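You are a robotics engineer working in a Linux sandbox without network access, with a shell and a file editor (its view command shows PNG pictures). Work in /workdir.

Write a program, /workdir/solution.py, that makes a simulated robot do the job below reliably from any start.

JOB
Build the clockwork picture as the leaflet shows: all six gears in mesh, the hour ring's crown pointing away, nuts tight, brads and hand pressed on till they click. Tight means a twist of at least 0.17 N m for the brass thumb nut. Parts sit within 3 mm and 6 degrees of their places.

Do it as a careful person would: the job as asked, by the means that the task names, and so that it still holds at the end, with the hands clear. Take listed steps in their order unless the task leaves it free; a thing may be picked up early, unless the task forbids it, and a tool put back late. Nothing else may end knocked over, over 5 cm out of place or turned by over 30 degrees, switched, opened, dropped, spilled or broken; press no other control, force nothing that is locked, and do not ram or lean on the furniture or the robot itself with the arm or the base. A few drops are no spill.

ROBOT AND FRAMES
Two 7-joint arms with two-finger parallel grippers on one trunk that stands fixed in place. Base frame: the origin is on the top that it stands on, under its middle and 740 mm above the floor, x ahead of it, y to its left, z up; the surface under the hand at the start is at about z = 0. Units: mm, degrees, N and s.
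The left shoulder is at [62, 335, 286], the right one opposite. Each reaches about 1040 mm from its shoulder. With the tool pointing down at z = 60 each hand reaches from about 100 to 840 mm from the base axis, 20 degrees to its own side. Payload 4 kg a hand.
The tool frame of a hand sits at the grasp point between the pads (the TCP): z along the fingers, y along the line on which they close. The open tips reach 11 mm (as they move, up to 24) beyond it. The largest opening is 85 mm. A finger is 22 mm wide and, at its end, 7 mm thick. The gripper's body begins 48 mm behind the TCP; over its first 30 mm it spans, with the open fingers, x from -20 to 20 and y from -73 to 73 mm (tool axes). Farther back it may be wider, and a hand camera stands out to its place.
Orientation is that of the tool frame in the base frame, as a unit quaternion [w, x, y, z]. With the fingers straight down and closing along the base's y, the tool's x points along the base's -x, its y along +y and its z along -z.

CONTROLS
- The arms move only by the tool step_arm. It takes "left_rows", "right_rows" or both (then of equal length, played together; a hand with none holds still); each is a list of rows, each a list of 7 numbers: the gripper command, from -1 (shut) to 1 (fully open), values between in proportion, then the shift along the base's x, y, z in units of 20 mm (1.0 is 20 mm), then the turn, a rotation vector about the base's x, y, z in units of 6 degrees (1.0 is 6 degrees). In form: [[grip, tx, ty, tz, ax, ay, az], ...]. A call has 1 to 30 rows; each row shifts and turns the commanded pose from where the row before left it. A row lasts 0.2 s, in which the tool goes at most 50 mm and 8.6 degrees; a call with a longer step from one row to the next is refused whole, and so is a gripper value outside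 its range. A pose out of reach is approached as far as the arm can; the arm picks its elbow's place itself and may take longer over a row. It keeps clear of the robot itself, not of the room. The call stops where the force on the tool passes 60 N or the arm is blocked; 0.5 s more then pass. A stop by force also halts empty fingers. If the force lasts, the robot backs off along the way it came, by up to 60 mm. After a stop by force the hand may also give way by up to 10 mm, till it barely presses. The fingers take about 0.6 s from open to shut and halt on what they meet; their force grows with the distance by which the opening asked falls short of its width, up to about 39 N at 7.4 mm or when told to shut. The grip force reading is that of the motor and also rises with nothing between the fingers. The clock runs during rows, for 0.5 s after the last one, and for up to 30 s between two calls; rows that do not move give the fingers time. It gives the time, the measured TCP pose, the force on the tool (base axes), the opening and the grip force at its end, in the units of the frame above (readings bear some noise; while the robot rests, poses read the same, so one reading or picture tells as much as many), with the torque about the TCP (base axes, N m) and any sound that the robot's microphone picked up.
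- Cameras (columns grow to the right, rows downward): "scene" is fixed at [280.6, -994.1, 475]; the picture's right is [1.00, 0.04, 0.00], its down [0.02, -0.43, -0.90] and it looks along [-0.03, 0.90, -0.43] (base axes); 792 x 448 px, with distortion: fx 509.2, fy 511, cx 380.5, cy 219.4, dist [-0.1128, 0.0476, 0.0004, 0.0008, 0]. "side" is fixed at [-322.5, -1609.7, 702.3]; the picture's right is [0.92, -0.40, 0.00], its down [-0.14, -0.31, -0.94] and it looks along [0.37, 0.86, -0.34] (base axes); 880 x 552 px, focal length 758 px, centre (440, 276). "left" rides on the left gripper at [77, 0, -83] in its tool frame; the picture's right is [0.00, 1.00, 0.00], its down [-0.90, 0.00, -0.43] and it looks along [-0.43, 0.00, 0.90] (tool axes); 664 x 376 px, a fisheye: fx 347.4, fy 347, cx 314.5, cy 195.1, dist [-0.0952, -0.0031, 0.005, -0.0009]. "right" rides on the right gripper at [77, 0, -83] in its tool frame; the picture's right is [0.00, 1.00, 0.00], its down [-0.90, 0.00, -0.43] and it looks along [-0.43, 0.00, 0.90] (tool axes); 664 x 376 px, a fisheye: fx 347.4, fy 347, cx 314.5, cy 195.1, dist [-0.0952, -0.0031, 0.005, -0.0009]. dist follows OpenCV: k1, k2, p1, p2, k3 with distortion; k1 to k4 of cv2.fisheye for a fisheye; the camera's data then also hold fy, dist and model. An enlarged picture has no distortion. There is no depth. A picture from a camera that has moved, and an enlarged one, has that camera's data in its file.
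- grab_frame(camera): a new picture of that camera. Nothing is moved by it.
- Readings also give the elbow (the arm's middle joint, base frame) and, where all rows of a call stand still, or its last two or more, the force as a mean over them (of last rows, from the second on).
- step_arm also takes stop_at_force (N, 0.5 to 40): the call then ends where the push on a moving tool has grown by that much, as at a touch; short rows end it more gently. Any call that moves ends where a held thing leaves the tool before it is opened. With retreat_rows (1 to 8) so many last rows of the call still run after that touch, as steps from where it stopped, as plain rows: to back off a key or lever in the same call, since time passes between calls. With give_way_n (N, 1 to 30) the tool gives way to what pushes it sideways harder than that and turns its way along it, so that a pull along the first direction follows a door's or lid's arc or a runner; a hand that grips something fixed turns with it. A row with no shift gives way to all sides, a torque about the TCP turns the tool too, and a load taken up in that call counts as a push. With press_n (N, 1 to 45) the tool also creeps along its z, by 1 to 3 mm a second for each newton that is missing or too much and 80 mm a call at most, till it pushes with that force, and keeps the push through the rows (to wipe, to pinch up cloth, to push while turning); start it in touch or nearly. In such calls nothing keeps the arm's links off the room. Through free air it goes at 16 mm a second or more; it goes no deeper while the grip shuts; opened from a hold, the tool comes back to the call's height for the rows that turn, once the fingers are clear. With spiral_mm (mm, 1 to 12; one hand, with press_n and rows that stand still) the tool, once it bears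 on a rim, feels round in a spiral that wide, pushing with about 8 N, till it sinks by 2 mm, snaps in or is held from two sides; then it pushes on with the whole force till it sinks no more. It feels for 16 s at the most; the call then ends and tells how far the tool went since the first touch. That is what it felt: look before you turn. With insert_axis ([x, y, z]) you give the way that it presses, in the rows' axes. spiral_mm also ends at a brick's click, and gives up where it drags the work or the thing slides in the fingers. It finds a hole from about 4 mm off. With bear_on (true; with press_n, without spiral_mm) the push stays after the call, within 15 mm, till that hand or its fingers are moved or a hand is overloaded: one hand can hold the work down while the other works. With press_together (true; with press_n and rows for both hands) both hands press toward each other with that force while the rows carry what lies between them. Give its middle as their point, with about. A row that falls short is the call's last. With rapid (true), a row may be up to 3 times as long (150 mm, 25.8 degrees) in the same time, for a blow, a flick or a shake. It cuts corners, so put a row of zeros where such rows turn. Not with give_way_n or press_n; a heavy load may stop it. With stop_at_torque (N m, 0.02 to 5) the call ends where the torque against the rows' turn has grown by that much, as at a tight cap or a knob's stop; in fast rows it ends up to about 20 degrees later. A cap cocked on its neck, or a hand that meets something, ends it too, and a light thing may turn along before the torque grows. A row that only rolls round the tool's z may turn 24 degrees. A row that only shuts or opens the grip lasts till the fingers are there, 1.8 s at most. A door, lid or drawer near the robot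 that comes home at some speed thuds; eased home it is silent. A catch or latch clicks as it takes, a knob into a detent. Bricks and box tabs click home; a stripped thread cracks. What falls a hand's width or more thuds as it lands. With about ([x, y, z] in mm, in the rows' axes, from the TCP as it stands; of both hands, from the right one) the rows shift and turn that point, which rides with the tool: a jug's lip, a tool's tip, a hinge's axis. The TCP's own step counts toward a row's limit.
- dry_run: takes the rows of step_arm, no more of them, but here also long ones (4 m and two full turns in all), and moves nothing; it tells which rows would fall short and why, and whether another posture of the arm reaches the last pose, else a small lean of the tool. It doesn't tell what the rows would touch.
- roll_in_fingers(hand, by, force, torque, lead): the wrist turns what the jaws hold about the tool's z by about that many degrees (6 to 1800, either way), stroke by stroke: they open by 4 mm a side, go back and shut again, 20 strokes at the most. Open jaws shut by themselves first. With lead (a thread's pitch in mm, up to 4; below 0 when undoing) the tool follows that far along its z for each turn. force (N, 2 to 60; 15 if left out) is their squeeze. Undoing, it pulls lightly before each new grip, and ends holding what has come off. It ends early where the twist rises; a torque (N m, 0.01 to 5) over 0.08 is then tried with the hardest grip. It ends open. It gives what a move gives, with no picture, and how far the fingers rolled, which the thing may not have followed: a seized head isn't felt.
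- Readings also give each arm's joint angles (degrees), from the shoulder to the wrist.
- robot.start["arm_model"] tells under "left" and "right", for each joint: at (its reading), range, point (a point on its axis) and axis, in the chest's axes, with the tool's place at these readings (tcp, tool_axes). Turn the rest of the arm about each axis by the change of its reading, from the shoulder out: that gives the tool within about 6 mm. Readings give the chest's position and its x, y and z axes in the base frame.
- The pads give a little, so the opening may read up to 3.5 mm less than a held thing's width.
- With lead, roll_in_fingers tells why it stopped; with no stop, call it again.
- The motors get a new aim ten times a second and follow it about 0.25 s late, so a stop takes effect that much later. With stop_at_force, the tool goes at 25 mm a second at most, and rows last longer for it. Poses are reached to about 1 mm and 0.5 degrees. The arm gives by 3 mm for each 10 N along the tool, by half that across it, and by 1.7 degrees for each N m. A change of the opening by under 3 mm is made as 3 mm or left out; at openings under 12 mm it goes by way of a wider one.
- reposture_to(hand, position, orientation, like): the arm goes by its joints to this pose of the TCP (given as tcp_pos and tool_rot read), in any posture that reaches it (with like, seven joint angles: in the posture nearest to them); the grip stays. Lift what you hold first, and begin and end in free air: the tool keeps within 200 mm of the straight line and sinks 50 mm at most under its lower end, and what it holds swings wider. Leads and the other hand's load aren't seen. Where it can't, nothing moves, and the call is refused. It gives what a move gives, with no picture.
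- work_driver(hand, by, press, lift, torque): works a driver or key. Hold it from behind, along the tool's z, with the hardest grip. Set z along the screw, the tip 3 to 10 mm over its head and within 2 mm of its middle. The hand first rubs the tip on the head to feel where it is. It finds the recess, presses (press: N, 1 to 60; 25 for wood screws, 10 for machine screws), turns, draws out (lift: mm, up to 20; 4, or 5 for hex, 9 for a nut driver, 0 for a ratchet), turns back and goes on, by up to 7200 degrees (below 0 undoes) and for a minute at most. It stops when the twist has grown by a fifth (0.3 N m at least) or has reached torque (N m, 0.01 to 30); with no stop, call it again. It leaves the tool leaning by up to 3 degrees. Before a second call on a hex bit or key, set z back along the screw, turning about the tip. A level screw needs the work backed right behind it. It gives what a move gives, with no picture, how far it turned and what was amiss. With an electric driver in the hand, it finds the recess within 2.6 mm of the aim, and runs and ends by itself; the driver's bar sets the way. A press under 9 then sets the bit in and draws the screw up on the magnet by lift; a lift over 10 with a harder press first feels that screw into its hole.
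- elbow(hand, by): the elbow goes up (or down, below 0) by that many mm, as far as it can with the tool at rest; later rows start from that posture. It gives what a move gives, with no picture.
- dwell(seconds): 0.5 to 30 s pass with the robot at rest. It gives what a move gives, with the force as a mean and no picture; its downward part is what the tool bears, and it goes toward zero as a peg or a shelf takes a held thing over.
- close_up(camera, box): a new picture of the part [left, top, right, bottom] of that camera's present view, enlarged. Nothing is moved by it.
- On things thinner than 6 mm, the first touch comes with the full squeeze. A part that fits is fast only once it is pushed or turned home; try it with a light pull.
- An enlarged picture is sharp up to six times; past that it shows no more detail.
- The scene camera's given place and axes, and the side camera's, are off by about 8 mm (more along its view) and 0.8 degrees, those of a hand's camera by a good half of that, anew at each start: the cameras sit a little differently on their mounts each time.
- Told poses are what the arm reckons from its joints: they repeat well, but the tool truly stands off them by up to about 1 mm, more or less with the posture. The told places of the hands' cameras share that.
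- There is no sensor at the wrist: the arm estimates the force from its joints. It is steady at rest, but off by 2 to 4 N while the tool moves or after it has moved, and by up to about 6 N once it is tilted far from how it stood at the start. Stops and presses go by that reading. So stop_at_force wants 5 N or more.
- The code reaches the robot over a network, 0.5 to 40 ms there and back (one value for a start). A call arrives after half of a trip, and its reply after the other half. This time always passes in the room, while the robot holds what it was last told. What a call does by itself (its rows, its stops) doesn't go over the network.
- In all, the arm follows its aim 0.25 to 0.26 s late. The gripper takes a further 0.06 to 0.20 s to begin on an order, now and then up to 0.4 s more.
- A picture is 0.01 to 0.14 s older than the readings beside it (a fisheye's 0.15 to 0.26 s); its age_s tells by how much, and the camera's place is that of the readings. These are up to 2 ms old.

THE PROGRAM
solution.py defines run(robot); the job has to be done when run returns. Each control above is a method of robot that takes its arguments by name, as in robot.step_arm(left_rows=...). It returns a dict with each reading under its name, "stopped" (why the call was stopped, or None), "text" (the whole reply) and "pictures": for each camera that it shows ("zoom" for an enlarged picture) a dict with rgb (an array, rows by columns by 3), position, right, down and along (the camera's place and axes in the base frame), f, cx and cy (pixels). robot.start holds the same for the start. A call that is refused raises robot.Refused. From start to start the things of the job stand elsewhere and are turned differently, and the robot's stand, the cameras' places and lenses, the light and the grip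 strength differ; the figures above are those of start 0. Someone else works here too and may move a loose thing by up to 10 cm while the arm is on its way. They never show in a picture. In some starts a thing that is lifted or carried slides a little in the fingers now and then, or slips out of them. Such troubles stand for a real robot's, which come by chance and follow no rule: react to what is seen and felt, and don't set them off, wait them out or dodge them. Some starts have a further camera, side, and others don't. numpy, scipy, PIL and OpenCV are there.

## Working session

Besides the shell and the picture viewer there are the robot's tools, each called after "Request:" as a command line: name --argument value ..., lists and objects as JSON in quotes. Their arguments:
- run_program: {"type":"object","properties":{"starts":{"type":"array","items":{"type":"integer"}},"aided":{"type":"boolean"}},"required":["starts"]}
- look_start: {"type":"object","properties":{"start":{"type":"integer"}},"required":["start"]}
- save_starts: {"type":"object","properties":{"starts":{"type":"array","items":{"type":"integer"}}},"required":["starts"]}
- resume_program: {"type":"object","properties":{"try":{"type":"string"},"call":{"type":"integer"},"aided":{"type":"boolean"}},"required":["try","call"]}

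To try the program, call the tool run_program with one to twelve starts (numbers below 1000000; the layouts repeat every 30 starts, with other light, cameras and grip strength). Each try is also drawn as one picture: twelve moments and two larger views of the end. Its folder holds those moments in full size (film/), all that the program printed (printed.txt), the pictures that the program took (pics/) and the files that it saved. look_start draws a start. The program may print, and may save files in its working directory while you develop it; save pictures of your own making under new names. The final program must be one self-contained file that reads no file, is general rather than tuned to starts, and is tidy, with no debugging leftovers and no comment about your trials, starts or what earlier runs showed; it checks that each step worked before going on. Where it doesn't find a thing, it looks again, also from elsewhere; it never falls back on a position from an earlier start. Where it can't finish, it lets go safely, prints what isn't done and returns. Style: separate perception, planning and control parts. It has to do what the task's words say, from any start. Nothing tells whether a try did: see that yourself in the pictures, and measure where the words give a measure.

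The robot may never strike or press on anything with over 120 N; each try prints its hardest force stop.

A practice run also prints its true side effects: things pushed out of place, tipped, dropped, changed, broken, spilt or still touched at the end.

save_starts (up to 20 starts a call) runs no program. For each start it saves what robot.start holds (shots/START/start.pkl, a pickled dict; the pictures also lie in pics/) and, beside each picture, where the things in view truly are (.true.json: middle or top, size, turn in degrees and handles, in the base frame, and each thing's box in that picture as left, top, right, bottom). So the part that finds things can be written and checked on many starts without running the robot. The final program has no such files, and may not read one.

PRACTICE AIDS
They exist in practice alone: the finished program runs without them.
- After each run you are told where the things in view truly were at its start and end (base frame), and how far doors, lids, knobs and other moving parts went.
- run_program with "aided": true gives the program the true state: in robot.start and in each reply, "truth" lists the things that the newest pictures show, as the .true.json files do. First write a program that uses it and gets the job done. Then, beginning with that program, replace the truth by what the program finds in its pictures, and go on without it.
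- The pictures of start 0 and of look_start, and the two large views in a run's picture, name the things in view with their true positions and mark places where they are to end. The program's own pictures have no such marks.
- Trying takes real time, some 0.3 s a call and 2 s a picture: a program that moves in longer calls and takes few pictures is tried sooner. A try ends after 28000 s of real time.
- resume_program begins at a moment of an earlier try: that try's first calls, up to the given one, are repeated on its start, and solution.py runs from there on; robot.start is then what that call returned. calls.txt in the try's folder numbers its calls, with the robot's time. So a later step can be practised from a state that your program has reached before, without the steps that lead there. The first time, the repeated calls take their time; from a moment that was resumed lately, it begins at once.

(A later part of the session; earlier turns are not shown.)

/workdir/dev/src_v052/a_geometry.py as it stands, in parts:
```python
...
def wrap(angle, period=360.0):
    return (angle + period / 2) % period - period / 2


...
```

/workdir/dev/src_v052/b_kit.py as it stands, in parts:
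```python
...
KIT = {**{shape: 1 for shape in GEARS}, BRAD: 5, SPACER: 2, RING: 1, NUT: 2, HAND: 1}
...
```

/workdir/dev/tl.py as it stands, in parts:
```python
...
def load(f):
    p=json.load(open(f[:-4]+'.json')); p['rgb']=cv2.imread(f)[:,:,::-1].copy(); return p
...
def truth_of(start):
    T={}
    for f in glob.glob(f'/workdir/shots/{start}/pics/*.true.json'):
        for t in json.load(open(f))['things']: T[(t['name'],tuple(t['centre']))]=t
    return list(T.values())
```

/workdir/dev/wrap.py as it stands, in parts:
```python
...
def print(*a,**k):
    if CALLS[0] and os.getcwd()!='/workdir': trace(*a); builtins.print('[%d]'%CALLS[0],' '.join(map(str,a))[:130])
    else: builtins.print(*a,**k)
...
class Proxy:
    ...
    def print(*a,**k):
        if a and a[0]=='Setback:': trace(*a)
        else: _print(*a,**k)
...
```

```bash
cd /workdir && cat src/d_scene.py; sed -n 1,119p src/a_geometry.py
```

```text
def tealness(view, blur):
    red, green, _ = cv2.split(cv2.GaussianBlur(view.rgb.astype(np.float32), (0, 0), blur))
    return (green - red) / (green + red + 10)


def teal_share(view, full):
    """From 0 for what is as teal as the table to 1 for what is more so by full."""
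    teal = tealness(view, 1.0)
    return np.clip((teal - np.median(teal[view.usable > 0]) - 0.03) / full, 0, 1).astype(np.float32)


def peaks_of(image, least):
    """Column and row of each of its peaks, the highest first."""
    cells = np.argwhere((image > least) & (image == cv2.dilate(image, np.ones((13, 13), np.uint8))))
    return [cell[::-1] for cell in sorted(cells, key=lambda cell: -image[tuple(cell)])]


def rough_board(views):
    """The board's pose to within a centimetre, from its teal face; None if it is not in view."""
    step, margin, best = 4.0, 4, (0.55, None)
    inside = np.ones((2 * int(BOARD_HALF[1] / step) + 1, 2 * int(BOARD_HALF[0] / step) + 1), np.float32)
    pattern = np.pad(inside, margin, constant_values=-1) / inside.size
    shares = [teal_share(view, 0.2) for view in views]
    for yaw in range(-45, 46, 2):
        frame = upright([350, 0, BOARD_TOP], yaw)
        total, count = 0, 1e-3
        for view, share in zip(views, shares):
            pixels = view.plane(frame, (360, 520), step)
            total, count = total + view.sample(share, pixels) * view.sees(pixels), count + view.sees(pixels)
        scores = cv2.matchTemplate((total / count).astype(np.float32), pattern, cv2.TM_CCORR)
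        _, score, _, cell = cv2.minMaxLoc(scores)
        if score > best[0]:
            best = (score, frame @ upright([*(np.array(cell) - (np.array(scores.shape[::-1]) - 1) / 2) * step, 0]))
    return best[1]


def find_dots(view, board, margin):
    """Small copper dots on the board's face, as points in the board's frame."""
    step = 0.35
    pixels = view.plane(board, BOARD_HALF + margin, step)
    flat = cv2.GaussianBlur(-view.sample(tealness(view, 0.6), pixels), (0, 0), 0.5 / step)
    ring = cv2.circle(np.zeros((21, 21), np.uint8), (10, 10), 9, 1)
    lift = (flat - cv2.dilate(flat, ring)) * cv2.erode(view.sees(pixels).astype(np.uint8), ring)
    peaks = (lift > 0.05) & (flat == cv2.dilate(flat, np.ones((9, 9), np.uint8)))
    dots = []
    for row, column in np.argwhere(peaks[8:-8, 8:-8]) + 8:
        patch = flat[row - 8:row + 9, column - 8:column + 9]
        moments = cv2.moments(np.clip(patch - flat[row, column] + 0.7 * lift[row, column], 0, 0.35 * lift[row, column]))
        cell = np.array([column, row]) - 8 + np.array([moments["m10"], moments["m01"]]) / moments["m00"]
        dots.append([*(cell - (np.array(flat.shape[::-1]) - 1) / 2) * step, 0])
    return np.array(dots).reshape(-1, 3)


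def find_rivets(view, board, rough=False):
    """The rivets that show, as their points in the board's frame and their pixels."""
    reach = 30 if rough else 6
    dots = find_dots(view, board, reach)
    best = (0, [], [])
    for size, yaw in itertools.product(np.arange(0.93, 1.07, 0.01), range(-5, 6)) if rough else [(1, 0)]:
        offsets = (dots[None] - apply(upright(np.zeros(3), yaw), RIVETS * size)[:, None]).reshape(-1, 3)
        pairs = np.flatnonzero(np.linalg.norm(offsets, axis=1) < reach)
        votes = np.clip(1 - (np.linalg.norm(offsets[pairs, None] - offsets[pairs], axis=2) / 2.5) ** 2, 0, 1)
        if len(pairs) and votes.sum(axis=1).max() > best[0]:
            best = (votes.sum(axis=1).max(), *np.divmod(pairs[votes[votes.sum(axis=1).argmax()] > 0], len(dots)))
    return RIVETS[best[1]], view.project(apply(board, dots[best[2]]))


def rivet_misses(view, board, points, pixels):
    """How far the seen rivets lie from those of this board pose, in tenths of a mm."""
    return 10 * (view.project(apply(board, points)) - pixels).ravel() / view.scale(board[:3, 3])


def fit_board(view, board):
    """The board's pose as this picture shows it, near the given one; None if too few rivets show."""
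    points, pixels = find_rivets(view, board)
    if len(points) < 3:
        return None
    slack = np.array([1.5, 1.5, 0.4, 0.12, 0.12, 0.5])
    fit = least_squares(lambda change: np.r_[rivet_misses(view, nudged(board, change), points, pixels), change / slack],
                        np.zeros(6), loss="soft_l1", f_scale=2.0)
    return nudged(board, fit.x)


def calibrate(sightings, board):
    """The camera's true seat on the hand and the board's pose, from rivets seen from several sides."""
    def board_at(values):
        return nudged(board, [*values[6:8], 0, 0, 0, values[8]])

    def misses(values):
        seats = values[:6] + values[9:].reshape(-1, 6) * [0.3, 0.3, 0.3, 0.06, 0.06, 0.06]
        seen = [rivet_misses(view.at(nudged(view.told, seat)), board_at(values), points, pixels)
                for (view, points, pixels), seat in zip(sightings, seats)]
        return np.concatenate(seen + [values[9:], values[:6] / [8, 8, 8, 0.6, 0.6, 0.6]])

    values = least_squares(misses, np.zeros(9 + 6 * len(sightings))).x
    fit = least_squares(misses, values, loss="soft_l1", f_scale=2.0)
    return nudged(np.eye(4), fit.x[:6]), board_at(fit.x), float(np.sqrt(np.mean(np.minimum(fit.fun ** 2, 100)))) / 10


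def covered_spots(view, board):
    """Points of the board's face that something hides, the most hidden first."""
    step = 2.0
    pixels = view.plane(board, BOARD_HALF - 4, step)
    covered = (view.sample(teal_share(view, 0.2), pixels) < 0.08) & view.sees(pixels)
    share = cv2.GaussianBlur(covered.astype(np.float32), (0, 0), 4, borderType=cv2.BORDER_CONSTANT)
    trace("    covered", [(((cell - (np.array(share.shape[::-1]) - 1) / 2) * step).tolist(), round(float(share[cell[1], cell[0]]), 2)) for cell in peaks_of(share, 0.15)[:5]])
    return [apply(board, [*(cell - (np.array(share.shape[::-1]) - 1) / 2) * step, 0]) for cell in peaks_of(share, 0.3)]


def find_leaflet(views):
    """The leaflet's pose, from the teal patches printed on it; None if it is not in view."""
    step = 6.0
    pattern = np.full((int(LEAFLET_LENGTH / step), int(LEAFLET_WIDTH / step) + 1), -1, np.float32)
    for left, right, top, bottom in np.round(np.array(LEAFLET_PATCHES) / step).astype(int):
        pattern[top:bottom, left:right] = 1
    slope = np.array([np.sin(np.radians(LEAFLET_LEAN)), 0, np.cos(np.radians(LEAFLET_LEAN))])
    axes = np.c_[[0, -1, 0], -slope, np.cross([0, 1, 0], slope)]
    face = pose_of(slope * LEAFLET_LENGTH / 2 - [LEAFLET_FOOT, 0, 0], axes)
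    shares = [teal_share(view, 0.06) for view in views]

    def slide(distance, yaw):
        frame, scores = upright(heading(yaw) * distance, yaw), 0
        for view, share in zip(views, shares):
            pixels = view.plane(frame @ face, (900, LEAFLET_LENGTH / 2), step)[:len(pattern)]
            scores += cv2.matchTemplate(view.sample(share, pixels) * view.sees(pixels), pattern, cv2.TM_CCORR)[0]
        side = ((len(scores) - 1) / 2 - scores.argmax()) * step
        return float(scores.max()) / (pattern > 0).sum(), distance, yaw, frame @ upright([0, side, 0])

    rough = sorted((slide(distance, yaw) for distance in range(210, 770, 16) for yaw in range(-40, 41, 5)),
                   key=lambda found: -found[0])
    best = max((slide(distance + further, yaw + more) for _, distance, yaw, _ in rough[:3]
                for further in range(-12, 13, 3) for more in range(-4, 5)), key=lambda found: found[0])
    trace("leaflet", best[0])
    return best[3] if best[0] > 0.7 else None


def easel_corners(leaflet):
    """Corners of a body that covers the leaflet and its easel, with a margin except at its foot."""
    back, top = (LEAFLET_LENGTH + 6) * heading(90 - LEAFLET_LEAN)[:2]
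    sides = (-LEAFLET_WIDTH / 2 - 6, LEAFLET_WIDTH / 2 + 6)
    return apply(leaflet, np.vstack([box_points((-1, EASEL_DEPTH + 6), sides, (0,)),
                                     box_points((back - 12, back + 6), sides, (top,))]))


class Chart:
    """A picture as a map of the table."""

    STEP, FRAME = 2.0, upright([280, 0, 5])

    def __init__(self, view):
        pixels = view.plane(self.FRAME, (480, 900), self.STEP)
        sharpness = np.minimum(*(np.linalg.norm(np.gradient(pixels, axis=axis), axis=2) for axis in (0, 1))) / self.STEP
        self.eye, self.rgb = view.eye, view.sample(view.rgb, pixels)
        self.seen = view.sees(pixels) & (sharpness > 0.33)
        core = self.rgb[150:-150, 130:-90][self.seen[150:-150, 130:-90]]
        self.table = np.median(core, axis=0) if len(core) > 500 else None  # the colour of the bare table

    def point(self, cell):
        return apply(self.FRAME, [*(np.array(cell) - (np.array(self.seen.shape[::-1]) - 1) / 2) * self.STEP, 0])

    def blobs(self):
        """Things that stand free on the table, as middle and radius, the nearest first."""
        flat = np.where(self.seen[..., None], self.rgb, self.table).astype(np.uint8)
        colour = cv2.GaussianBlur(np.log(flat.astype(np.float32) + 8), (0, 0), 0.8)
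        contrast = colour - np.log(cv2.medianBlur(flat, 61).astype(np.float32) + 8)
        odd = ((np.abs(contrast).max(axis=2) > 0.25) | (np.ptp(contrast, axis=2) > 0.14)) & self.seen
        odd = cv2.morphologyEx(odd.astype(np.uint8), cv2.MORPH_CLOSE, np.ones((3, 3), np.uint8))
        bare = (np.ptp(colour - np.log(self.table + 8), axis=2) < 0.12) & (odd == 0)
        blobs = []
        for contour in cv2.findContours(odd, cv2.RETR_EXTERNAL, cv2.CHAIN_APPROX_NONE)[0]:
            cell, radius = cv2.minEnclosingCircle(contour)
            area = cv2.contourArea(cv2.convexHull(contour))
            if area * self.STEP ** 2 < 90 or radius * self.STEP > 95 or area < 0.55 * radius ** 2:
                continue
            around = cv2.circle(np.zeros_like(odd), np.round(cell).astype(int), int(radius) + 5, 1, 3) * self.seen > 0
            if bare[around].sum() > 0.65 * around.sum():
                blobs.append((self.point(cell), radius * self.STEP))
        return sorted(blobs, key=lambda blob: apart(blob[0], self.eye))

    def spots(self, colour, table):
        """Points that have a part's colour, whatever lies round them, the likeliest first."""
        like = np.exp(-colour_miss(self.rgb, table, colour) ** 2 / 4) * self.seen
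        like = cv2.GaussianBlur(like.astype(np.float32), (0, 0), 2.2)
        trace("    spots", [(self.point(cell)[:2].round().tolist(), round(float(like[cell[1], cell[0]]), 2)) for cell in peaks_of(like, 0.2)[:4]])
        return [self.point(cell) for cell in peaks_of(like, 0.2)]
"""Builds the clockwork picture: gears, brads, spacers, hour ring, thumb nuts and hand, in the leaflet's order.

Parts of this file: geometry, the kit, perception, planning, control, the job.
Lengths are in mm and angles in degrees; a pose is a 4 x 4 matrix.
"""
import contextlib
import copy
import functools
import itertools
import re
from dataclasses import dataclass, field

import cv2
import numpy as np
from numpy.lib.stride_tricks import sliding_window_view
from scipy.optimize import least_squares
from scipy.spatial.transform import Rotation

# ======================================================================== geometry

UP = np.array([0.0, 0.0, 1.0])


def turn(vector):
    """Rotation matrix of a rotation vector."""
    return cv2.Rodrigues(np.radians(np.asarray(vector, float)))[0]


def turn_vector(rotation):
    return Rotation.from_matrix(rotation).as_rotvec(degrees=True)


def pose_of(position, rotation=np.eye(3)):
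    pose = np.eye(4)
    pose[:3, :3], pose[:3, 3] = rotation, position
    return pose


def upright(position, yaw=0.0):
    return pose_of(position, turn(UP * yaw))


def moved(pose, shift):
    return pose_of(pose[:3, 3] + shift, pose[:3, :3])


def at_height(pose, height):
    return moved(pose, UP * (height - pose[2, 3]))


def nudged(pose, change):
    """The pose shifted and turned along its own axes by six numbers."""
    return pose @ pose_of(change[:3], turn(change[3:]))


def apply(pose, points):
    return np.asarray(points, float) @ pose[:3, :3].T + pose[:3, 3]


def inverse(pose):
    return pose_of(-pose[:3, :3].T @ pose[:3, 3], pose[:3, :3].T)


def difference(start, goal):
    """The shift and the turn that lead from one pose to another."""
    return goal[:3, 3] - start[:3, 3], turn_vector(goal[:3, :3] @ start[:3, :3].T)


def gap(start, goal):
    """How far two poses lie apart; a degree counts as a mm."""
    return max(np.linalg.norm(part) for part in difference(start, goal))


def bearing(vector):
    return float(np.degrees(np.arctan2(vector[1], vector[0])))


def heading(angle):
    return np.array([np.cos(np.radians(angle)), np.sin(np.radians(angle)), 0.0])


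def yaw_of(pose):
    return bearing(pose[:, 0])


def lean_of(pose):
    return float(np.degrees(np.arccos(np.clip(pose[2, 2], -1, 1))))


def overturned(pose):
    return lean_of(pose) > 25


def aslant(pose):
    """Whether the z axis points neither up nor down."""
    return 10 < lean_of(pose) < 170


def spun(pose, point, angle):
    """The pose turned about the upright line through this point."""
    return upright(point, angle) @ moved(pose, -point)


def wrap(angle, period=360.0):
    return (angle + period / 2) % period - period / 2


def apart(a, b):
    """Level distance between two points."""
    return float(np.hypot(a[0] - b[0], a[1] - b[1]))


def box_points(xs, ys, zs):
    return np.array(list(itertools.product(xs, ys, zs)), float)


def drum_points(centre, radius, bottom, top):
    return np.array([heading(angle) * radius + [*centre[:2], z] for angle in range(0, 360, 30) for z in (bottom, top)])
```

```bash
cd /workdir && cat dev/wrap.py; cat dev/off.py; ls shots; grep -n "LEAFLET\|EASEL\|BOARD_" src/b_kit.py; sed -n 1,75p src/c_view.py
```

```text
# development wrapper: tracing, checkpoints and resuming
exec(open('/workdir/dev/tl.py').read())
import pickle,os
DEBUG=False; LOG=[]; CALLS=[0]; CLOCK=[0]
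import builtins
def trace(*a):
    with open('trace.txt','a') as f: builtins.print('[%d]'%CALLS[0],*[round(float(x),2) if isinstance(x,(float,np.floating)) else x for x in a],file=f)
def print(*a,**k):
    if CALLS[0] and os.getcwd()!='/workdir': trace(*a); builtins.print('[%d]'%CALLS[0],' '.join(map(str,a))[:130])
    else: builtins.print(*a,**k)
def plain(x):
    if isinstance(x,View): return {'view':{k:v for k,v in x.__dict__.items() if k!='tone'}}
    if isinstance(x,(list,tuple)): return [plain(y) for y in x]
    return x
def keep(*a): LOG.append(plain(a+(CALLS[0],)))
class Proxy:
    def __init__(s,r): s._r=r; s.start=r.start; s.Refused=r.Refused
    def __getattr__(s,n):
        f=getattr(s._r,n)
        def g(**k):
            CALLS[0]+=1; r=f(**k)
            if r.get('heard'): trace('    heard',r['heard'])
            return r
        return g
KINDS=list(KIT)
BUILDER=[None]
def checkpoint(b,name):
    BUILDER[0]=b
    t=b.table
    st=dict(board=t.board,leaflet=t.leaflet,strays=t.battens,parts=[(KINDS.index(p.shape),p.pose,STEPS.index(p.place) if p.place else None) for p in t.parts],
        arms=[(a.mount,a.jaws,a.aim,{k:v for k,v in a.reading.items() if k not in('pictures','truth')}) for a in b.arms],busy=b.arms.index(b.busy) if b.busy else None,held=t.parts.index(b.held) if b.held else None,grasp=b.grasp,model=MODEL,done=[STEPS.index(p) for p in b.done],clicked=[a.clicked for a in b.arms],fixed=[p.fixed for p in t.parts],ready=b.ready)
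    pickle.dump(st,open('state_%d.pkl'%CALLS[0],'wb')); trace('==',name,'t',max(a.reading['clock'] for a in b.arms))
def restore(robot,run,call,now=None):
    global MODEL
    st=pickle.load(open(glob.glob('/workdir/runs/%s*/state_%d.pkl'%(run,call))[0],'rb')); CALLS[0]=now or call
    MODEL=st['model']
    if now:
        robot.start={**robot.dwell(seconds=0.5),**MODEL}; b=Builder(robot); t=b.table; t.board,t.leaflet,t.battens=st['board'],st['leaflet'],st['strays']
        t.parts=[Part(KINDS[k],p,STEPS[s] if s is not None else None) for k,p,s in st['parts']]
        for a,x in zip(b.arms,st['arms']): a.mount=x[0]
        b.busy=min(b.arms,key=lambda a:a.aim[2,3]); return b
    robot.start={**max((a[3] for a in st['arms']),key=lambda r:r['clock']),**MODEL}
    b=Builder(robot); t=b.table; t.board,t.leaflet,t.battens=st['board'],st['leaflet'],st['strays']
    t.parts=[Part(KINDS[k],p,STEPS[s] if s is not None else None) for k,p,s in st['parts']]
    for a,x in zip(b.arms,st['arms']): a.mount,a.jaws,a.aim=x[:3]
    b.busy=b.arms[st['busy']] if st['busy'] is not None else None; b.held=t.parts[st['held']] if st['held'] is not None else None; b.grasp=st['grasp']
    b.done=[STEPS[k] for k in st['done']] if 'done' in st else [p.place for p in t.parts if p.place]
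    b.ready=st.get('ready',True)
    for p,f in zip(t.parts,st.get('fixed',[p.place is not None and p.place.fast and p.place in b.done for p in t.parts])): p.fixed=f
    for a,c in zip(b.arms,st.get('clicked',(False,False))): a.clicked=c
    return b
def devrun(robot,resume=None,then=None):
    global MODEL
    robot=Proxy(robot)
    try:
        if resume: b=restore(robot,*resume)
        else:
            MODEL={k:robot.start[k] for k in ('arm_model','chest position')}
            b=Builder(robot); b.get_ready(); b.find_everything()
        BUILDER[0]=b
        then(b) if then else b.build()
        b.withdraw(0); print('DONE', len(b.done))
    except Setback as why: print('GAVE UP',why)
    finally:
        pickle.dump(LOG,open('log.pkl','wb'))
def inject(chance,seed,fixed={},first=0,own=0.0):
    """practice only: lets parts fall over or beside the board, to try the recovery"""
    rng=np.random.default_rng(seed); fired=set(); old=Builder.line_up
    def line_up(self,arm,place):
        k=STEPS.index(place)
        if k not in fired:
            fired.add(k); r=rng.random(); xy=rng.uniform(-1,1,2)*(BOARD_HALF+25)
            if rng.random()<own: xy=np.array(place.point)+rng.normal(0,2,2)
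            if k in fixed or (r<chance and k>=first):
                xy=fixed.get(k,xy)
                if xy is None: self.rise(arm)
                else:
                    ending=leavings(arm.reach,self.table,self.held,self.grasp,endings(self.table,place))[0][1]
                    goal=at_height(ending@self.grasp,CARRY_HEIGHT); goal=moved(goal,(self.table.spot(xy,0)[:3,3]-ending[:3,3])*[1,1,0])
                    try: self.travel(arm,goal)
                    except Setback: return old(self,arm,place)
                arm.grip(self.held.width(self.grasp)+8); arm.grip(0)
                print('INJECT',k,place.shape.name,None if xy is None else np.round(xy))
                raise Setback('injected')
        return old(self,arm,place)
    Builder.line_up=line_up
_print=print
def quiet():
    global print
    def print(*a,**k):
        if a and a[0]=='Setback:': trace(*a)
        else: _print(*a,**k)
def after_setback(steps=1):
    def then(b):
        global STEPS
        place=STEPS[len(b.done)]
        try: b.recover(place,0)
        except Setback as why: print('Setback:',why)
        STEPS=STEPS[:len(b.done)+steps]; b.build()
    return then
def juggle(spots):
    """practice only: lets the held part fall at each of these board points in turn"""
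    spots=list(spots); old=Builder.line_up
    def line_up(self,arm,place):
        while spots:
            x,y,yaw=spots.pop(0)
            ending=leavings(arm.reach,self.table,self.held,self.grasp,endings(self.table,place))[0][1]
            goal=at_height(upright(self.table.spot((x,y),0)[:3,3],yaw_of(ending)+yaw)@self.grasp,CARRY_HEIGHT)
            try: self.travel(arm,goal)
            except Setback as why: trace('no way',why); continue
            arm.grip(self.held.width(self.grasp)+8); arm.grip(0)
            print('INJECT',place.shape.name,x,y,yaw); raise Setback('injected')
        return old(self,arm,place)
    Builder.line_up=line_up
def force_askew():
    """practice only: after each injected drop the first grasp of a part on its side is a skewed one"""
    global takings
    flag=[False]; old=takings; oldtake=Builder.take; oldline=Builder.line_up
    def tk(reach,table,part,tilt,to_fit=False):
        r=old(reach,table,part,tilt,to_fit)
        if flag[0] and part.fallen and abs(lean_of(part.pose)-90)<15: r=[x for x in r if part.askew(x[1])] or r*(tilt in (2,-2))
        return r
    def take(self,arm,part,grasp):
        if part.askew(grasp): flag[0]=False; print('ASKEW',round(grasp[2,1],2),round(part.width(grasp),1))
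        oldtake(self,arm,part,grasp)
        if part.askew(grasp): print('  opening',arm.opening)
    def line_up(self,arm,place):
        flag[0]=True; return oldline(self,arm,place)
    takings=tk; Builder.take=take; Builder.line_up=line_up
def until_stuck(n=3):
    """practice only: ends a drop test once a part is out of reach n times running"""
    old=Builder.choose; count=[0]
    def choose(self,place):
        global ATTEMPTS
        count[0]+=1
        if count[0]>n: raise KeyboardInterrupt
        r=old(self,place); count[0]=0; return r
    Builder.choose=choose
def drop_test(robot,run,call,steps,seed,count,margin=20):
    global ATTEMPTS
    ATTEMPTS=4*count
    def then(b):
        global STEPS
        STEPS=STEPS[:steps]
        try: b.build()
        except KeyboardInterrupt: print('STUCK')
    rng=np.random.default_rng(seed); until_stuck()
    juggle([(*np.round(rng.uniform(-1,1,2)*(BOARD_HALF+margin)),0) for _ in range(count)])
    devrun(robot,(run,call),then)
exec(open('/workdir/dev/wrap.py').read())
def offline(run,call):
    st=pickle.load(open(glob.glob('/workdir/runs/%s*/state_%d.pkl'%(run,call))[0],'rb'))
    R=[Reach(st['model'],s) for s in ('left','right')]; t=Table([r.shoulder for r in R]); t.board,t.leaflet=st['board'],st['leaflet']
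    t.parts=[Part(KINDS[k],p,STEPS[s] if s is not None else None) for k,p,s in st['parts']]
    return R,t,st
0
1
2
3
4
5
6
7
8
9
163:BOARD_TOP = 18.0
164:BOARD_HALF = np.array([80.0, 130.0])
166:BOARD_BLOCKS = [(*BOARD_HALF + 1, BOARD_TOP), (91.0, 61.0, 10.0), (41.0, 141.0, 10.0)]
195:LEAFLET_WIDTH, LEAFLET_LENGTH, LEAFLET_LEAN, EASEL_DEPTH = 408.0, 295.0, 32.0, 200.0
196:LEAFLET_FOOT = 6.0  # how far before that edge its face would meet the table
197:LEAFLET_PATCHES = [(14, 80, 63, 103), (95, 399, 60, 115), (9, 145, 148, 199), (170, 237, 150, 185),

# ======================================================================== perception


class View:
    """A picture from a hand's camera, and where that camera was."""

    def __init__(self, picture, mount):
        axes = np.array([picture["right"], picture["down"], picture["along"]], float).T
        self.told = pose_of(picture["position"], Rotation.from_matrix(axes).as_matrix())
        self.pose = self.told @ mount
        self.focal = np.array([picture["f"], picture.get("fy", picture["f"])], float)
        self.centre = np.array([picture["cx"], picture["cy"]], float) - 0.5
        self.fisheye = picture["dist"] if picture.get("model") == "fisheye" else None
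        self.rgb = np.asarray(picture["rgb"])
        lit = cv2.blur(self.rgb.max(axis=2), (3, 3)) > 6
        self.usable = cv2.erode(lit.astype(np.uint8), np.ones((5, 5), np.uint8), borderValue=0)
        level = max(np.median(self.rgb[lit]), 30.0) if lit.any() else 30.0
        self.tone = np.sqrt(self.rgb.astype(np.float32) / np.float32(level)) * 100

    def at(self, pose):
        """The same lens in another place."""
        other = copy.copy(self)
        other.pose = pose
        return other

    @property
    def eye(self):
        return self.pose[:3, 3]

    def project(self, points):
        local = (np.asarray(points, float) - self.eye) @ self.pose[:3, :3]
        if self.fisheye is None:
            return local[..., :2] / np.maximum(local[..., 2:], 1e-3) * self.focal + self.centre
        off = np.linalg.norm(local[..., :2], axis=-1, keepdims=True) + 1e-9
        angle = np.arctan2(off, local[..., 2:])
        bent = angle * (1 + sum(k * np.minimum(angle, 1.3) ** (2 * i + 2) for i, k in enumerate(self.fisheye)))
        return local[..., :2] / off * bent * self.focal + self.centre

    def scale(self, point):
        """Pixels to the mm at this point."""
        return self.focal[0] / np.linalg.norm(np.asarray(point) - self.eye)

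    def sample(self, image, pixels):
        grid = np.clip(pixels, -9, 9999).astype(np.float32)
        grid = grid if grid.ndim == 3 else grid[None]
        values = cv2.remap(image, grid[..., 0], grid[..., 1], cv2.INTER_LINEAR)
        return values if pixels.ndim == 3 else values[0]

    def sees(self, pixels):
        return self.sample(self.usable, pixels) > 0

    def plane(self, pose, half, step):
        """Pixels of a grid in the pose's xy plane, x along its columns and y along its rows."""
        xs, ys = (np.arange(-round(h / step), round(h / step) + 1) * step for h in np.broadcast_to(half, 2))
        grid = np.stack([*np.meshgrid(xs, ys), np.zeros((len(ys), len(xs)))], axis=-1)
        return self.project(apply(pose, grid))

    def without(self, bodies):
        """The picture, less what these convex bodies cover; each is given by its corners."""
        other = copy.copy(self)
        other.usable = self.usable.copy()
        shares = np.linspace(0, 1, 5)[:, None, None, None]
        for corners in bodies:
            points = (corners[None, :, None] * shares + corners[None, None] * (1 - shares)).reshape(-1, 3)
            points = points[(points - self.eye) @ self.pose[:3, 2] > 5]
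            if len(points) > 2:
                pixels = np.clip(self.project(points), -9999, 9999).round().astype(np.int32)
                cv2.fillConvexPoly(other.usable, cv2.convexHull(pixels), 0)
        return other


def tip_reach(opening):
    """How far the fingertips stand beyond the TCP."""
    return float(np.interp(opening, [0, 16, 30, 50, 70, 85], [24.0, 24.4, 23.7, 21.1, 16.2, 11.0]))
```

Request:
save_starts --starts '[20,21,22,23,24,25,26,27,28,29,51,59,81,89,111,119,141,149]'

```text
shots/20: start.pkl, pics/000_scene.true.json, pics/000_right.true.json, pics/000_left.true.json, pics/000_side.true.json
shots/21: start.pkl, pics/000_scene.true.json, pics/000_right.true.json, pics/000_left.true.json, pics/000_side.true.json
shots/22: start.pkl, pics/000_scene.true.json, pics/000_right.true.json, pics/000_left.true.json, pics/000_side.true.json
shots/23: start.pkl, pics/000_scene.true.json, pics/000_right.true.json, pics/000_left.true.json, pics/000_side.true.json
shots/24: start.pkl, pics/000_scene.true.json, pics/000_right.true.json, pics/000_left.true.json, pics/000_side.true.json
shots/25: start.pkl, pics/000_scene.true.json, pics/000_right.true.json, pics/000_left.true.json, pics/000_side.true.json
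shots/26: start.pkl, pics/000_scene.true.json, pics/000_right.true.json, pics/000_left.true.json, pics/000_side.true.json
shots/27: start.pkl, pics/000_scene.true.json, pics/000_right.true.json, pics/000_left.true.json, pics/000_side.true.json
shots/28: start.pkl, pics/000_scene.true.json, pics/000_right.true.json, pics/000_left.true.json, pics/000_side.true.json
shots/29: start.pkl, pics/000_scene.true.json, pics/000_right.true.json, pics/000_left.true.json, pics/000_side.true.json
shots/51: start.pkl, pics/000_scene.true.json, pics/000_right.true.json, pics/000_left.true.json, pics/000_side.true.json
shots/59: start.pkl, pics/000_scene.true.json, pics/000_right.true.json, pics/000_left.true.json, pics/000_side.true.json
shots/81: start.pkl, pics/000_scene.true.json, pics/000_right.true.json, pics/000_left.true.json, pics/000_side.true.json
shots/89: start.pkl, pics/000_scene.true.json, pics/000_right.true.json, pics/000_left.true.json, pics/000_side.true.json
shots/111: start.pkl, pics/000_scene.true.json, pics/000_right.true.json, pics/000_left.true.json, pics/000_side.true.json
shots/119: start.pkl, pics/000_scene.true.json, pics/000_right.true.json, pics/000_left.true.json, pics/000_side.true.json
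shots/141: start.pkl, pics/000_scene.true.json, pics/000_right.true.json, pics/000_left.true.json, pics/000_side.true.json
shots/149: start.pkl, pics/000_scene.true.json, pics/000_right.true.json, pics/000_left.true.json, pics/000_side.true.json
```

```bash
cd /workdir && cat dev/mont.py; cat dev/tl.py; cat > /tmp/s.py <<'E'
import pickle,glob,json,numpy as np
for s in [0,1,2,3,4,5,6,7,8,9,20,21,51,81,111,141,22,23,24,25,26,27,28,29,59,89,119,149]:
    d=pickle.load(open(f'shots/{s}/start.pkl','rb'))
    ring=None
    for f in glob.glob(f'shots/{s}/pics/*.true.json'):
        t=json.load(open(f))
        t=t if isinstance(t,list) else t.get('things',t)
        for x in t:
            if 'ring' in str(x.get('name')): ring=x
    print(s,list(d['pictures']),np.round(d['left_tcp_pos']),np.round(d['right_tcp_pos']),ring and (ring.get('middle'),ring.get('turn',ring.get('turn_deg'))))
print(ring)
E
python /tmp/s.py
python - <<'E'
from PIL import Image
import glob
ims=[Image.open(f'/workdir/shots/{s}/pics/000_{c}.png').convert('RGB') for s in (21,29) for c in ('scene','side','left','right')]
W=660;H=400
m=Image.new('RGB',(W*2,H*4))
for i,im in enumerate(ims):
    im.thumbnail((W,H)); m.paste(im,((i//4)*W,(i%4)*H))
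m.save('/workdir/pics/m.png')
E
```

```text
import sys,cv2,numpy as np,glob
def mont(files,n,s,name='pics/m.png'):
    ims=[]
    for f in files:
        im=cv2.imread(f); k=s/im.shape[1]; im=cv2.resize(im,(s,int(im.shape[0]*k)),interpolation=cv2.INTER_AREA)
        c=np.zeros((s,s,3),np.uint8); c[:im.shape[0]]=im[:s]; cv2.putText(c,f.split('/')[-1][:-4],(3,14),0,0.45,(255,255,0),1); ims.append(c)
    while len(ims)%n: ims.append(np.zeros_like(ims[0]))
    cv2.imwrite(name,np.vstack([np.hstack(ims[i:i+n]) for i in range(0,len(ims),n)]))
if __name__=='__main__':
    run=glob.glob('runs/%s_*'%sys.argv[1] if '_' not in sys.argv[1] else 'runs/'+sys.argv[1])[0]; n=int(sys.argv[2]); s=int(sys.argv[3])
    files=[]
    for a in sys.argv[4:]:
        files+=sorted(glob.glob(run+'/pics/%s_*.png'%a.zfill(3))) if a.isdigit() else sorted(glob.glob(run+'/'+a))
    mont(files,n,s)
import glob,json,sys,time
src=''.join(open(f).read() for f in sorted(glob.glob('/workdir/src/*.py')))
exec(compile(src,'src','exec'))
np.set_printoptions(precision=2,suppress=True,linewidth=170)
def load(f):
    p=json.load(open(f[:-4]+'.json')); p['rgb']=cv2.imread(f)[:,:,::-1].copy(); return p
def draw(v,shape,pose,im=None,col=(0,255,255)):
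    im=v.rgb.copy() if im is None else im
    e=visible_edges(shape,pose,v)[0]; uv=v.project(apply(pose,e[:,:3])); ok=v.sees(uv)
    for (u,w),o in zip(uv,ok):
        if abs(u)<5000 and abs(w)<5000: cv2.circle(im,(int(u*16),int(w*16)),24,col if o else (255,0,0),-1,cv2.LINE_AA,4)
    return im
def sheet(ims,n,s,name='/workdir/pics/m.png'):
    out=[]
    for im in ims:
        k=s/max(im.shape[:2]); im=cv2.resize(im,None,fx=k,fy=k,interpolation=cv2.INTER_AREA); c=np.zeros((s,s,3),np.uint8); c[:im.shape[0],:im.shape[1]]=im[:s,:s]; out.append(c)
    while len(out)%n: out.append(np.zeros_like(out[0]))
    cv2.imwrite(name,np.vstack([np.hstack(out[i:i+n]) for i in range(0,len(out),n)])[:,:,::-1])
def six(p): return np.r_[p[:3,3],turn_vector(p[:3,:3])]
TOLD=pose_of([77.2,-1.1,-81.7],Rotation.from_matrix(np.array([[0,1,0],[-.9033,0,-.429],[-.429,0,.9033]]).T).as_matrix())
def revive(x):
    if isinstance(x,dict) and 'view' in x:
        v=View.__new__(View); v.__dict__.update(x['view']); lit=v.rgb.max(axis=2)>6
        v.tone=np.sqrt(v.rgb.astype(np.float32)/np.float32(max(np.median(v.rgb[lit]),30)))*100; return v
    if isinstance(x,list): return [revive(y) for y in x]
    return x
def loadlog(run):
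    import pickle
    return revive(pickle.load(open(glob.glob('/workdir/runs/%s*/log.pkl'%run)[0],'rb')))
def truth_of(start):
    T={}
    for f in glob.glob(f'/workdir/shots/{start}/pics/*.true.json'):
        for t in json.load(open(f))['things']: T[(t['name'],tuple(t['centre']))]=t
    return list(T.values())
0 ['scene', 'right', 'left', 'side'] [366.  87. 339.] [ 479. -355.  301.] (None, None)
1 ['scene', 'right', 'left', 'side'] [445. 311. 312.] [454. -73. 277.] (None, None)
2 ['scene', 'right', 'left', 'side'] [420. 187. 269.] [ 486. -243.  267.] (None, None)
3 ['scene', 'right', 'left', 'side'] [416. 627. 270.] [376.   7. 280.] (None, None)
4 ['scene', 'right', 'left', 'side'] [432. 156. 282.] [ 476. -262.  313.] (None, None)
5 ['scene', 'right', 'left', 'side'] [436. 149. 346.] [ 440. -132.  265.] (None, None)
6 ['scene', 'right', 'left', 'side'] [474. 265. 278.] [ 436. -145.  284.] (None, None)
7 ['scene', 'right', 'left', 'side'] [375. -24. 268.] [ 458. -475.  262.] (None, None)
8 ['scene', 'right', 'left', 'side'] [376.  10. 250.] [ 451. -602.  239.] (None, None)
9 ['scene', 'right', 'left', 'side'] [417. 349. 301.] [372. -53. 335.] (None, None)
20 ['scene', 'right', 'left', 'side'] [435. 149. 275.] [ 436. -147.  273.] (None, None)
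21 ['scene', 'right', 'left', 'side'] [387. 590. 303.] [376.   9. 337.] (None, None)
51 ['scene', 'right', 'left', 'side'] [366. 509. 340.] [376.   4. 326.] (None, None)
81 ['scene', 'right', 'left', 'side'] [470. 614. 296.] [374.  41. 315.] (None, None)
111 ['scene', 'right', 'left', 'side'] [495. 563. 243.] [376.  27. 268.] (None, None)
141 ['scene', 'right', 'left', 'side'] [420. 466. 265.] [376.   4. 271.] (None, None)
22 ['scene', 'right', 'left', 'side'] [426. 173. 290.] [ 425. -176.  324.] (None, None)
23 ['scene', 'right', 'left', 'side'] [446. 112. 319.] [ 424. -180.  323.] (None, None)
24 ['scene', 'right', 'left', 'side'] [479. 606. 271.] [375.  29. 279.] (None, None)
25 ['scene', 'right', 'left', 'side'] [413. 201. 338.] [452. -87. 287.] (None, None)
26 ['scene', 'right', 'left', 'side'] [418. 192. 259.] [ 496. -222.  296.] (None, None)
27 ['scene', 'right', 'left', 'side'] [411. 206. 321.] [ 436. -147.  278.] (None, None)
28 ['scene', 'right', 'left', 'side'] [405. 217. 313.] [ 405. -217.  346.] (None, None)
29 ['scene', 'right', 'left', 'side'] [540. -57. 289.] [ 481. -579.  267.] (None, None)
59 ['scene', 'right', 'left', 'side'] [375. -30. 342.] [ 498. -559.  273.] (None, None)
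89 ['scene', 'right', 'left', 'side'] [374. -43. 342.] [ 460. -595.  275.] (None, None)
119 ['scene', 'right', 'left', 'side'] [543.  -1. 344.] [ 422. -469.  330.] (None, None)
149 ['scene', 'right', 'left', 'side'] [376. -23. 348.] [ 464. -611.  304.] (None, None)
{'name': 'hour ring', 'centre': [116.0, -94.0, 12.0], 'size': [90.0, 139.0, 5.0], 'yaw': 45.0, 'tilt': 0, 'foot_top_z': [9.0, 14.0], 'box': [214, -111, 305, -43]}
```

View /workdir/pics/m.png

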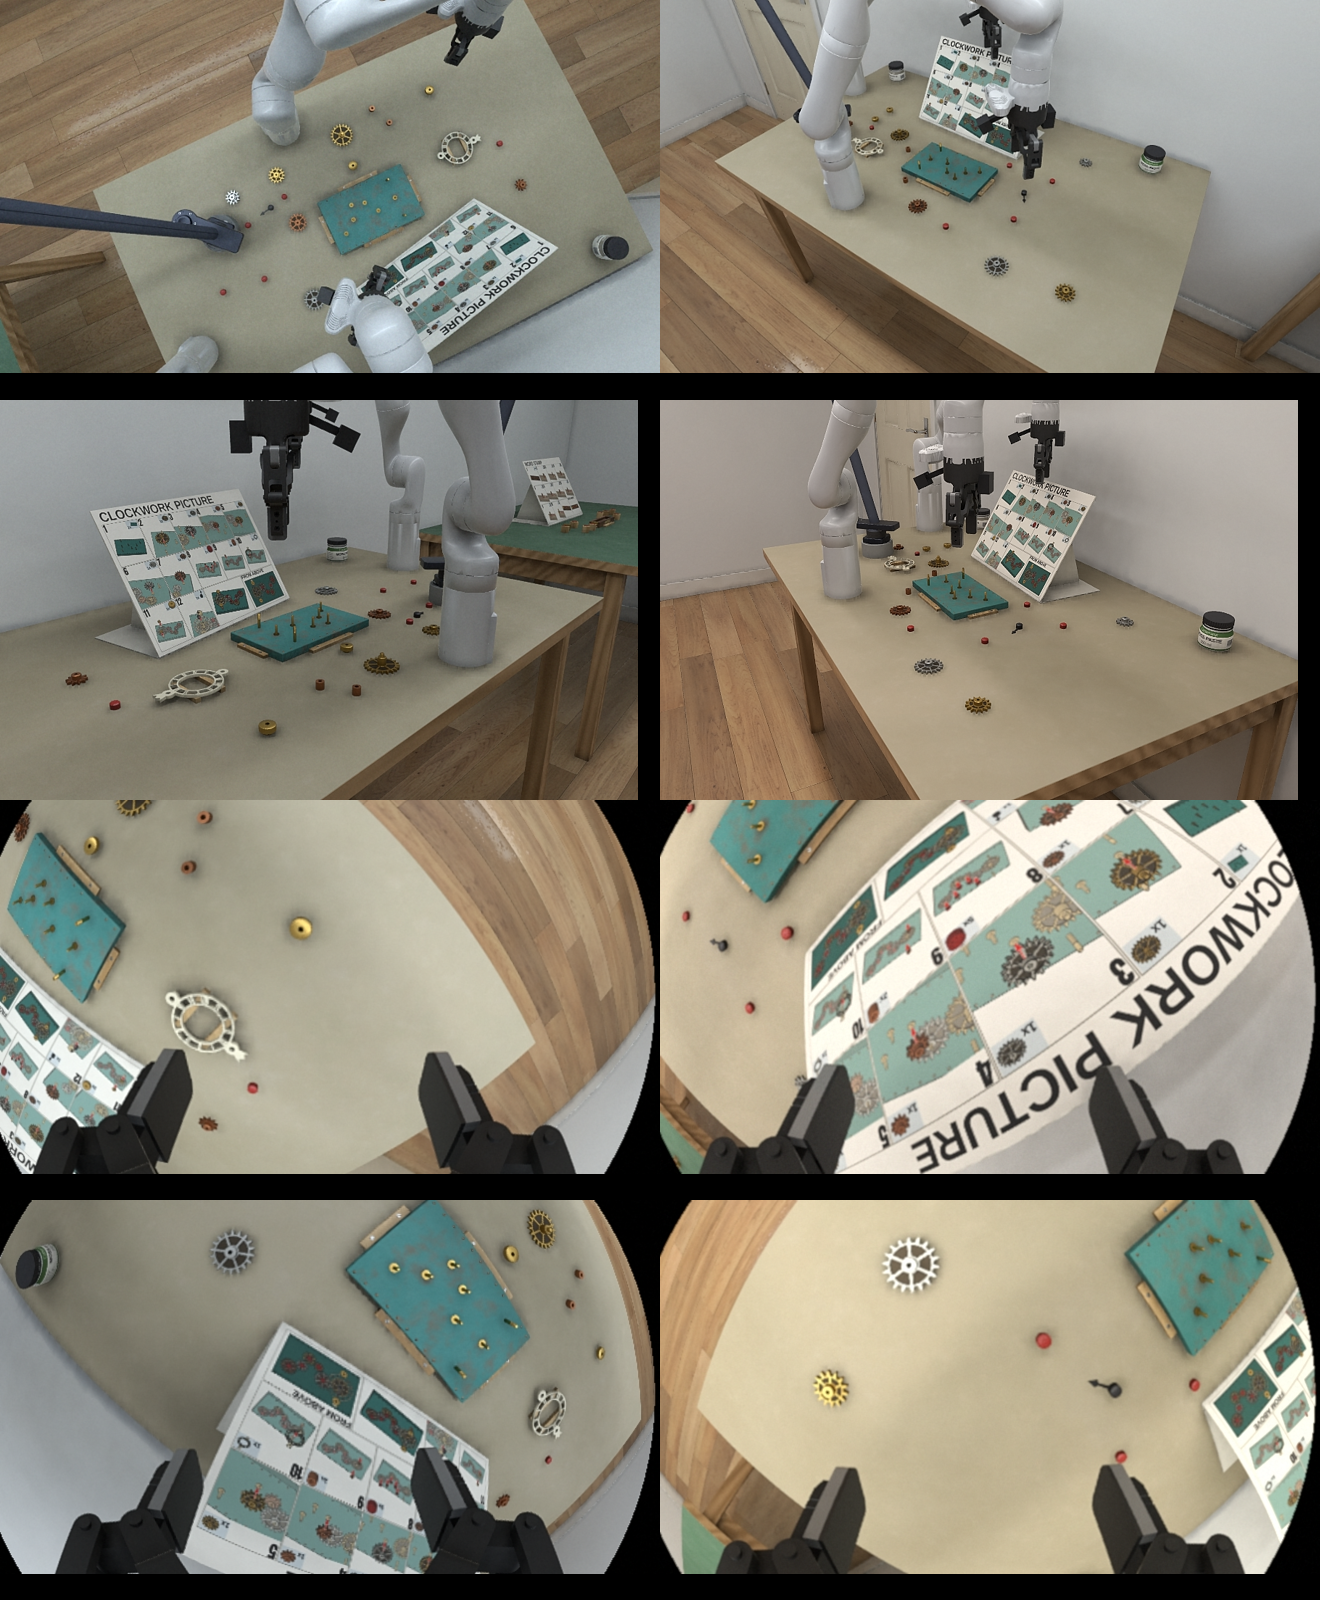

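Request:
save_starts --starts '[10,11,12,13,14,15,16,17,18,19]'

```text
shots/10: start.pkl, pics/000_scene.true.json, pics/000_right.true.json, pics/000_left.true.json, pics/000_side.true.json
shots/11: start.pkl, pics/000_scene.true.json, pics/000_right.true.json, pics/000_left.true.json, pics/000_side.true.json
shots/12: start.pkl, pics/000_scene.true.json, pics/000_right.true.json, pics/000_left.true.json, pics/000_side.true.json
shots/13: start.pkl, pics/000_scene.true.json, pics/000_right.true.json, pics/000_left.true.json, pics/000_side.true.json
shots/14: start.pkl, pics/000_scene.true.json, pics/000_right.true.json, pics/000_left.true.json, pics/000_side.true.json
shots/15: start.pkl, pics/000_scene.true.json, pics/000_right.true.json, pics/000_left.true.json, pics/000_side.true.json
shots/16: start.pkl, pics/000_scene.true.json, pics/000_right.true.json, pics/000_left.true.json, pics/000_side.true.json
shots/17: start.pkl, pics/000_scene.true.json, pics/000_right.true.json, pics/000_left.true.json, pics/000_side.true.json
shots/18: start.pkl, pics/000_scene.true.json, pics/000_right.true.json, pics/000_left.true.json, pics/000_side.true.json
shots/19: start.pkl, pics/000_scene.true.json, pics/000_right.true.json, pics/000_left.true.json, pics/000_side.true.json
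```

```bash
cd /workdir && cat > dev/t28.py <<'E'
exec(open('/workdir/dev/wrap.py').read())
def trace(*a): pass
import pickle
for s in sorted(map(int,os.listdir('shots'))):
    d=pickle.load(open(f'shots/{s}/start.pkl','rb'))
    T=truth_of(s)
    other=[(t['name'][:14],t['centre'],t['size'],t['yaw']) for t in T if not any(t['name']==k.name for k in KIT)]
    ring=[t for t in T if t['name']=='hour ring']
    print(s,ring and ring[0]['yaw'],np.round(d['left_joint angles']),np.round(d['right_joint angles']),other if s in (0,21,29) else '')
print(d['pictures']['scene'].keys(), d['pictures']['side'].keys(), d['pictures']['scene'].get('model'))
E
python dev/t28.py
```

```text
0 -1.0 [ 24.  12. -17.  88.   4.  81. 138.] [  44.   28.   74.   90.  -27.   82. -148.] []
1 -11.0 [-49.  33. -84.  92.  33.  86. 143.] [ 15.  26. -29.  82.  13.  75. 136.] 
2 0.0 [ -6.  16. -35.  98.  10.  69. 148.] [-25.  30. -58.  89.  26.  75. 144.] 
3 2.0 [ -29.   23.   17.   85.   -7.   73. -134.] [ 46.  22.  -1.  84.   0.  74. 133.] 
4 0.0 [ -2.  20. -37.  92.  12.  73. 143.] [-36.  35. -78.  85.  34.  87. 138.] 
5 0.0 [ -0.  18. -36.  82.  10.  84. 144.] [  2.  23. -36.  91.  14.  71. 139.] 
6 0.0 [-21.  22. -42.  91.  15.  73. 156.] [ -2.  21. -39.  90.  14.  74. 141.] 
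7 0.0 [ 46.  24.  -3.  83.   2.  73. 131.] [  11.   21.   43.   94.  -15.   71. -145.] 
8 0.0 [ 40.  22.  -8.  89.   3.  68. 132.] [ -22.   26.   20.   86.  -10.   69. -136.] 
9 -7.0 [116. -38.  80. 101.  37.  87. 140.] [ 32.  15. -13.  84.   4.  81. 135.] 
10 1.0 [-44.  32. -95.  95.  32.  89. 127.] [ -5.  21. -41.  94.  15.  70. 141.] 
11 0.0 [ -6.  16. -35.  98.  10.  69. 149.] [-25.  32. -60.  88.  28.  77. 142.] 
12 0.0 [ 52.  25.   4.  68.  -2.  87. 131.] [ -22.   23.   25.   80.  -10.   79. -133.] 
13 2.0 [ 33.  44. -10.  38.   7.  98. 141.] [  26.   18.   60.   97.  -16.   74. -142.] 
14 0.0 [  0.  17. -34.  85.   9.  81. 146.] [-18.  31. -50.  89.  24.  71. 144.] 
15 0.0 [ 52.  23.   5.  72.  -2.  85. 133.] [   9.   22.   44.   92.  -16.   73. -142.] 
16 0.0 [  23.   24.   40.   87.  -16.   74. -161.] [ -1.  23. -37.  95.  15.  67. 139.] 
17 0.0 [ -3.  17. -35.  93.  10.  73. 146.] [-26.  33. -67.  82.  30.  85. 140.] 
18 0.0 [-129.  -37.  -68.   98.  -34.   96. -118.] [ 48.  23.   0.  83.   0.  74. 132.] 
19 0.0 [ 24.  38. -18.  52.  11.  91. 142.] [  22.   14.   53.   93.  -11.   79. -148.] 
20 0.0 [ -1.  21. -38.  92.  13.  72. 141.] [ -3.  22. -40.  92.  15.  72. 140.] 
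21 -45.0 [ -22.   16.   22.   89.   -6.   76. -135.] [ 48.  21.   1.  75.  -0.  84. 134.] []
22 6.0 [  1.  16. -29.  93.   8.  73. 149.] [-12.  17. -46.  88.  13.  80. 144.] 
23 0.0 [  2.  24. -43.  81.  16.  82. 136.] [-12.  17. -46.  89.  12.  79. 145.] 
24 0.0 [ -16.   29.   28.   77.  -14.   77. -135.] [ 48.  24.  -0.  81.   0.  75. 131.] 
25 5.0 [  1.  10. -23.  90.   4.  80. 156.] [ 13.  25. -29.  82.  12.  76. 138.] 
26 0.0 [-10.  17. -40. 100.  12.  67. 147.] [-20.  29. -54.  82.  24.  80. 145.] 
27 0.0 [-34.  29. -83.  92.  29.  84. 130.] [ -3.  21. -40.  91.  14.  73. 140.] 
28 0.0 [-19.  12. -45.  96.   9.  76. 152.] [-36.  19. -73.  90.  18.  84. 142.] 
29 45.0 [ 39.  46.   0.  40.  -0.  94. 141.] [ -13.   28.   28.   80.  -13.   75. -138.] []
51 -45.0 [  -1.    6.   34.   95.   -4.   80. -145.] [ 47.  21.   1.  78.  -1.  82. 134.] 
59 45.0 [ 49.  23.   1.  71.  -0.  86. 132.] [  -4.   30.   39.   79.  -19.   78. -136.] 
81 -45.0 [ -15.   28.   33.   74.  -15.   81. -133.] [ 50.  24.   1.  74.  -0.  82. 131.] 
89 45.0 [ 53.  24.   5.  69.  -2.  87. 132.] [ -19.   26.   23.   81.  -10.   76. -138.] 
111 -45.0 [  -6.   30.   36.   83.  -18.   73. -136.] [ 48.  25.  -1.  82.   0.  73. 131.] 
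119 45.0 [ 31.  41.  -9.  40.   6.  99. 143.] [  23.   15.   57.   92.  -12.   81. -144.] 
141 -45.0 [  20.   17.   52.  101.  -14.   69. -143.] [ 46.  22.  -0.  85.   0.  72. 134.] 
149 45.0 [ 55.  22.  10.  71.  -4.  87. 135.] [ -17.   27.   29.   75.  -13.   82. -134.] 
dict_keys(['position', 'right', 'down', 'along', 'f', 'cx', 'cy', 'fy', 'dist', 'model', 'age_s', 'rgb']) dict_keys(['position', 'right', 'down', 'along', 'f', 'cx', 'cy', 'age_s', 'rgb']) radial
```

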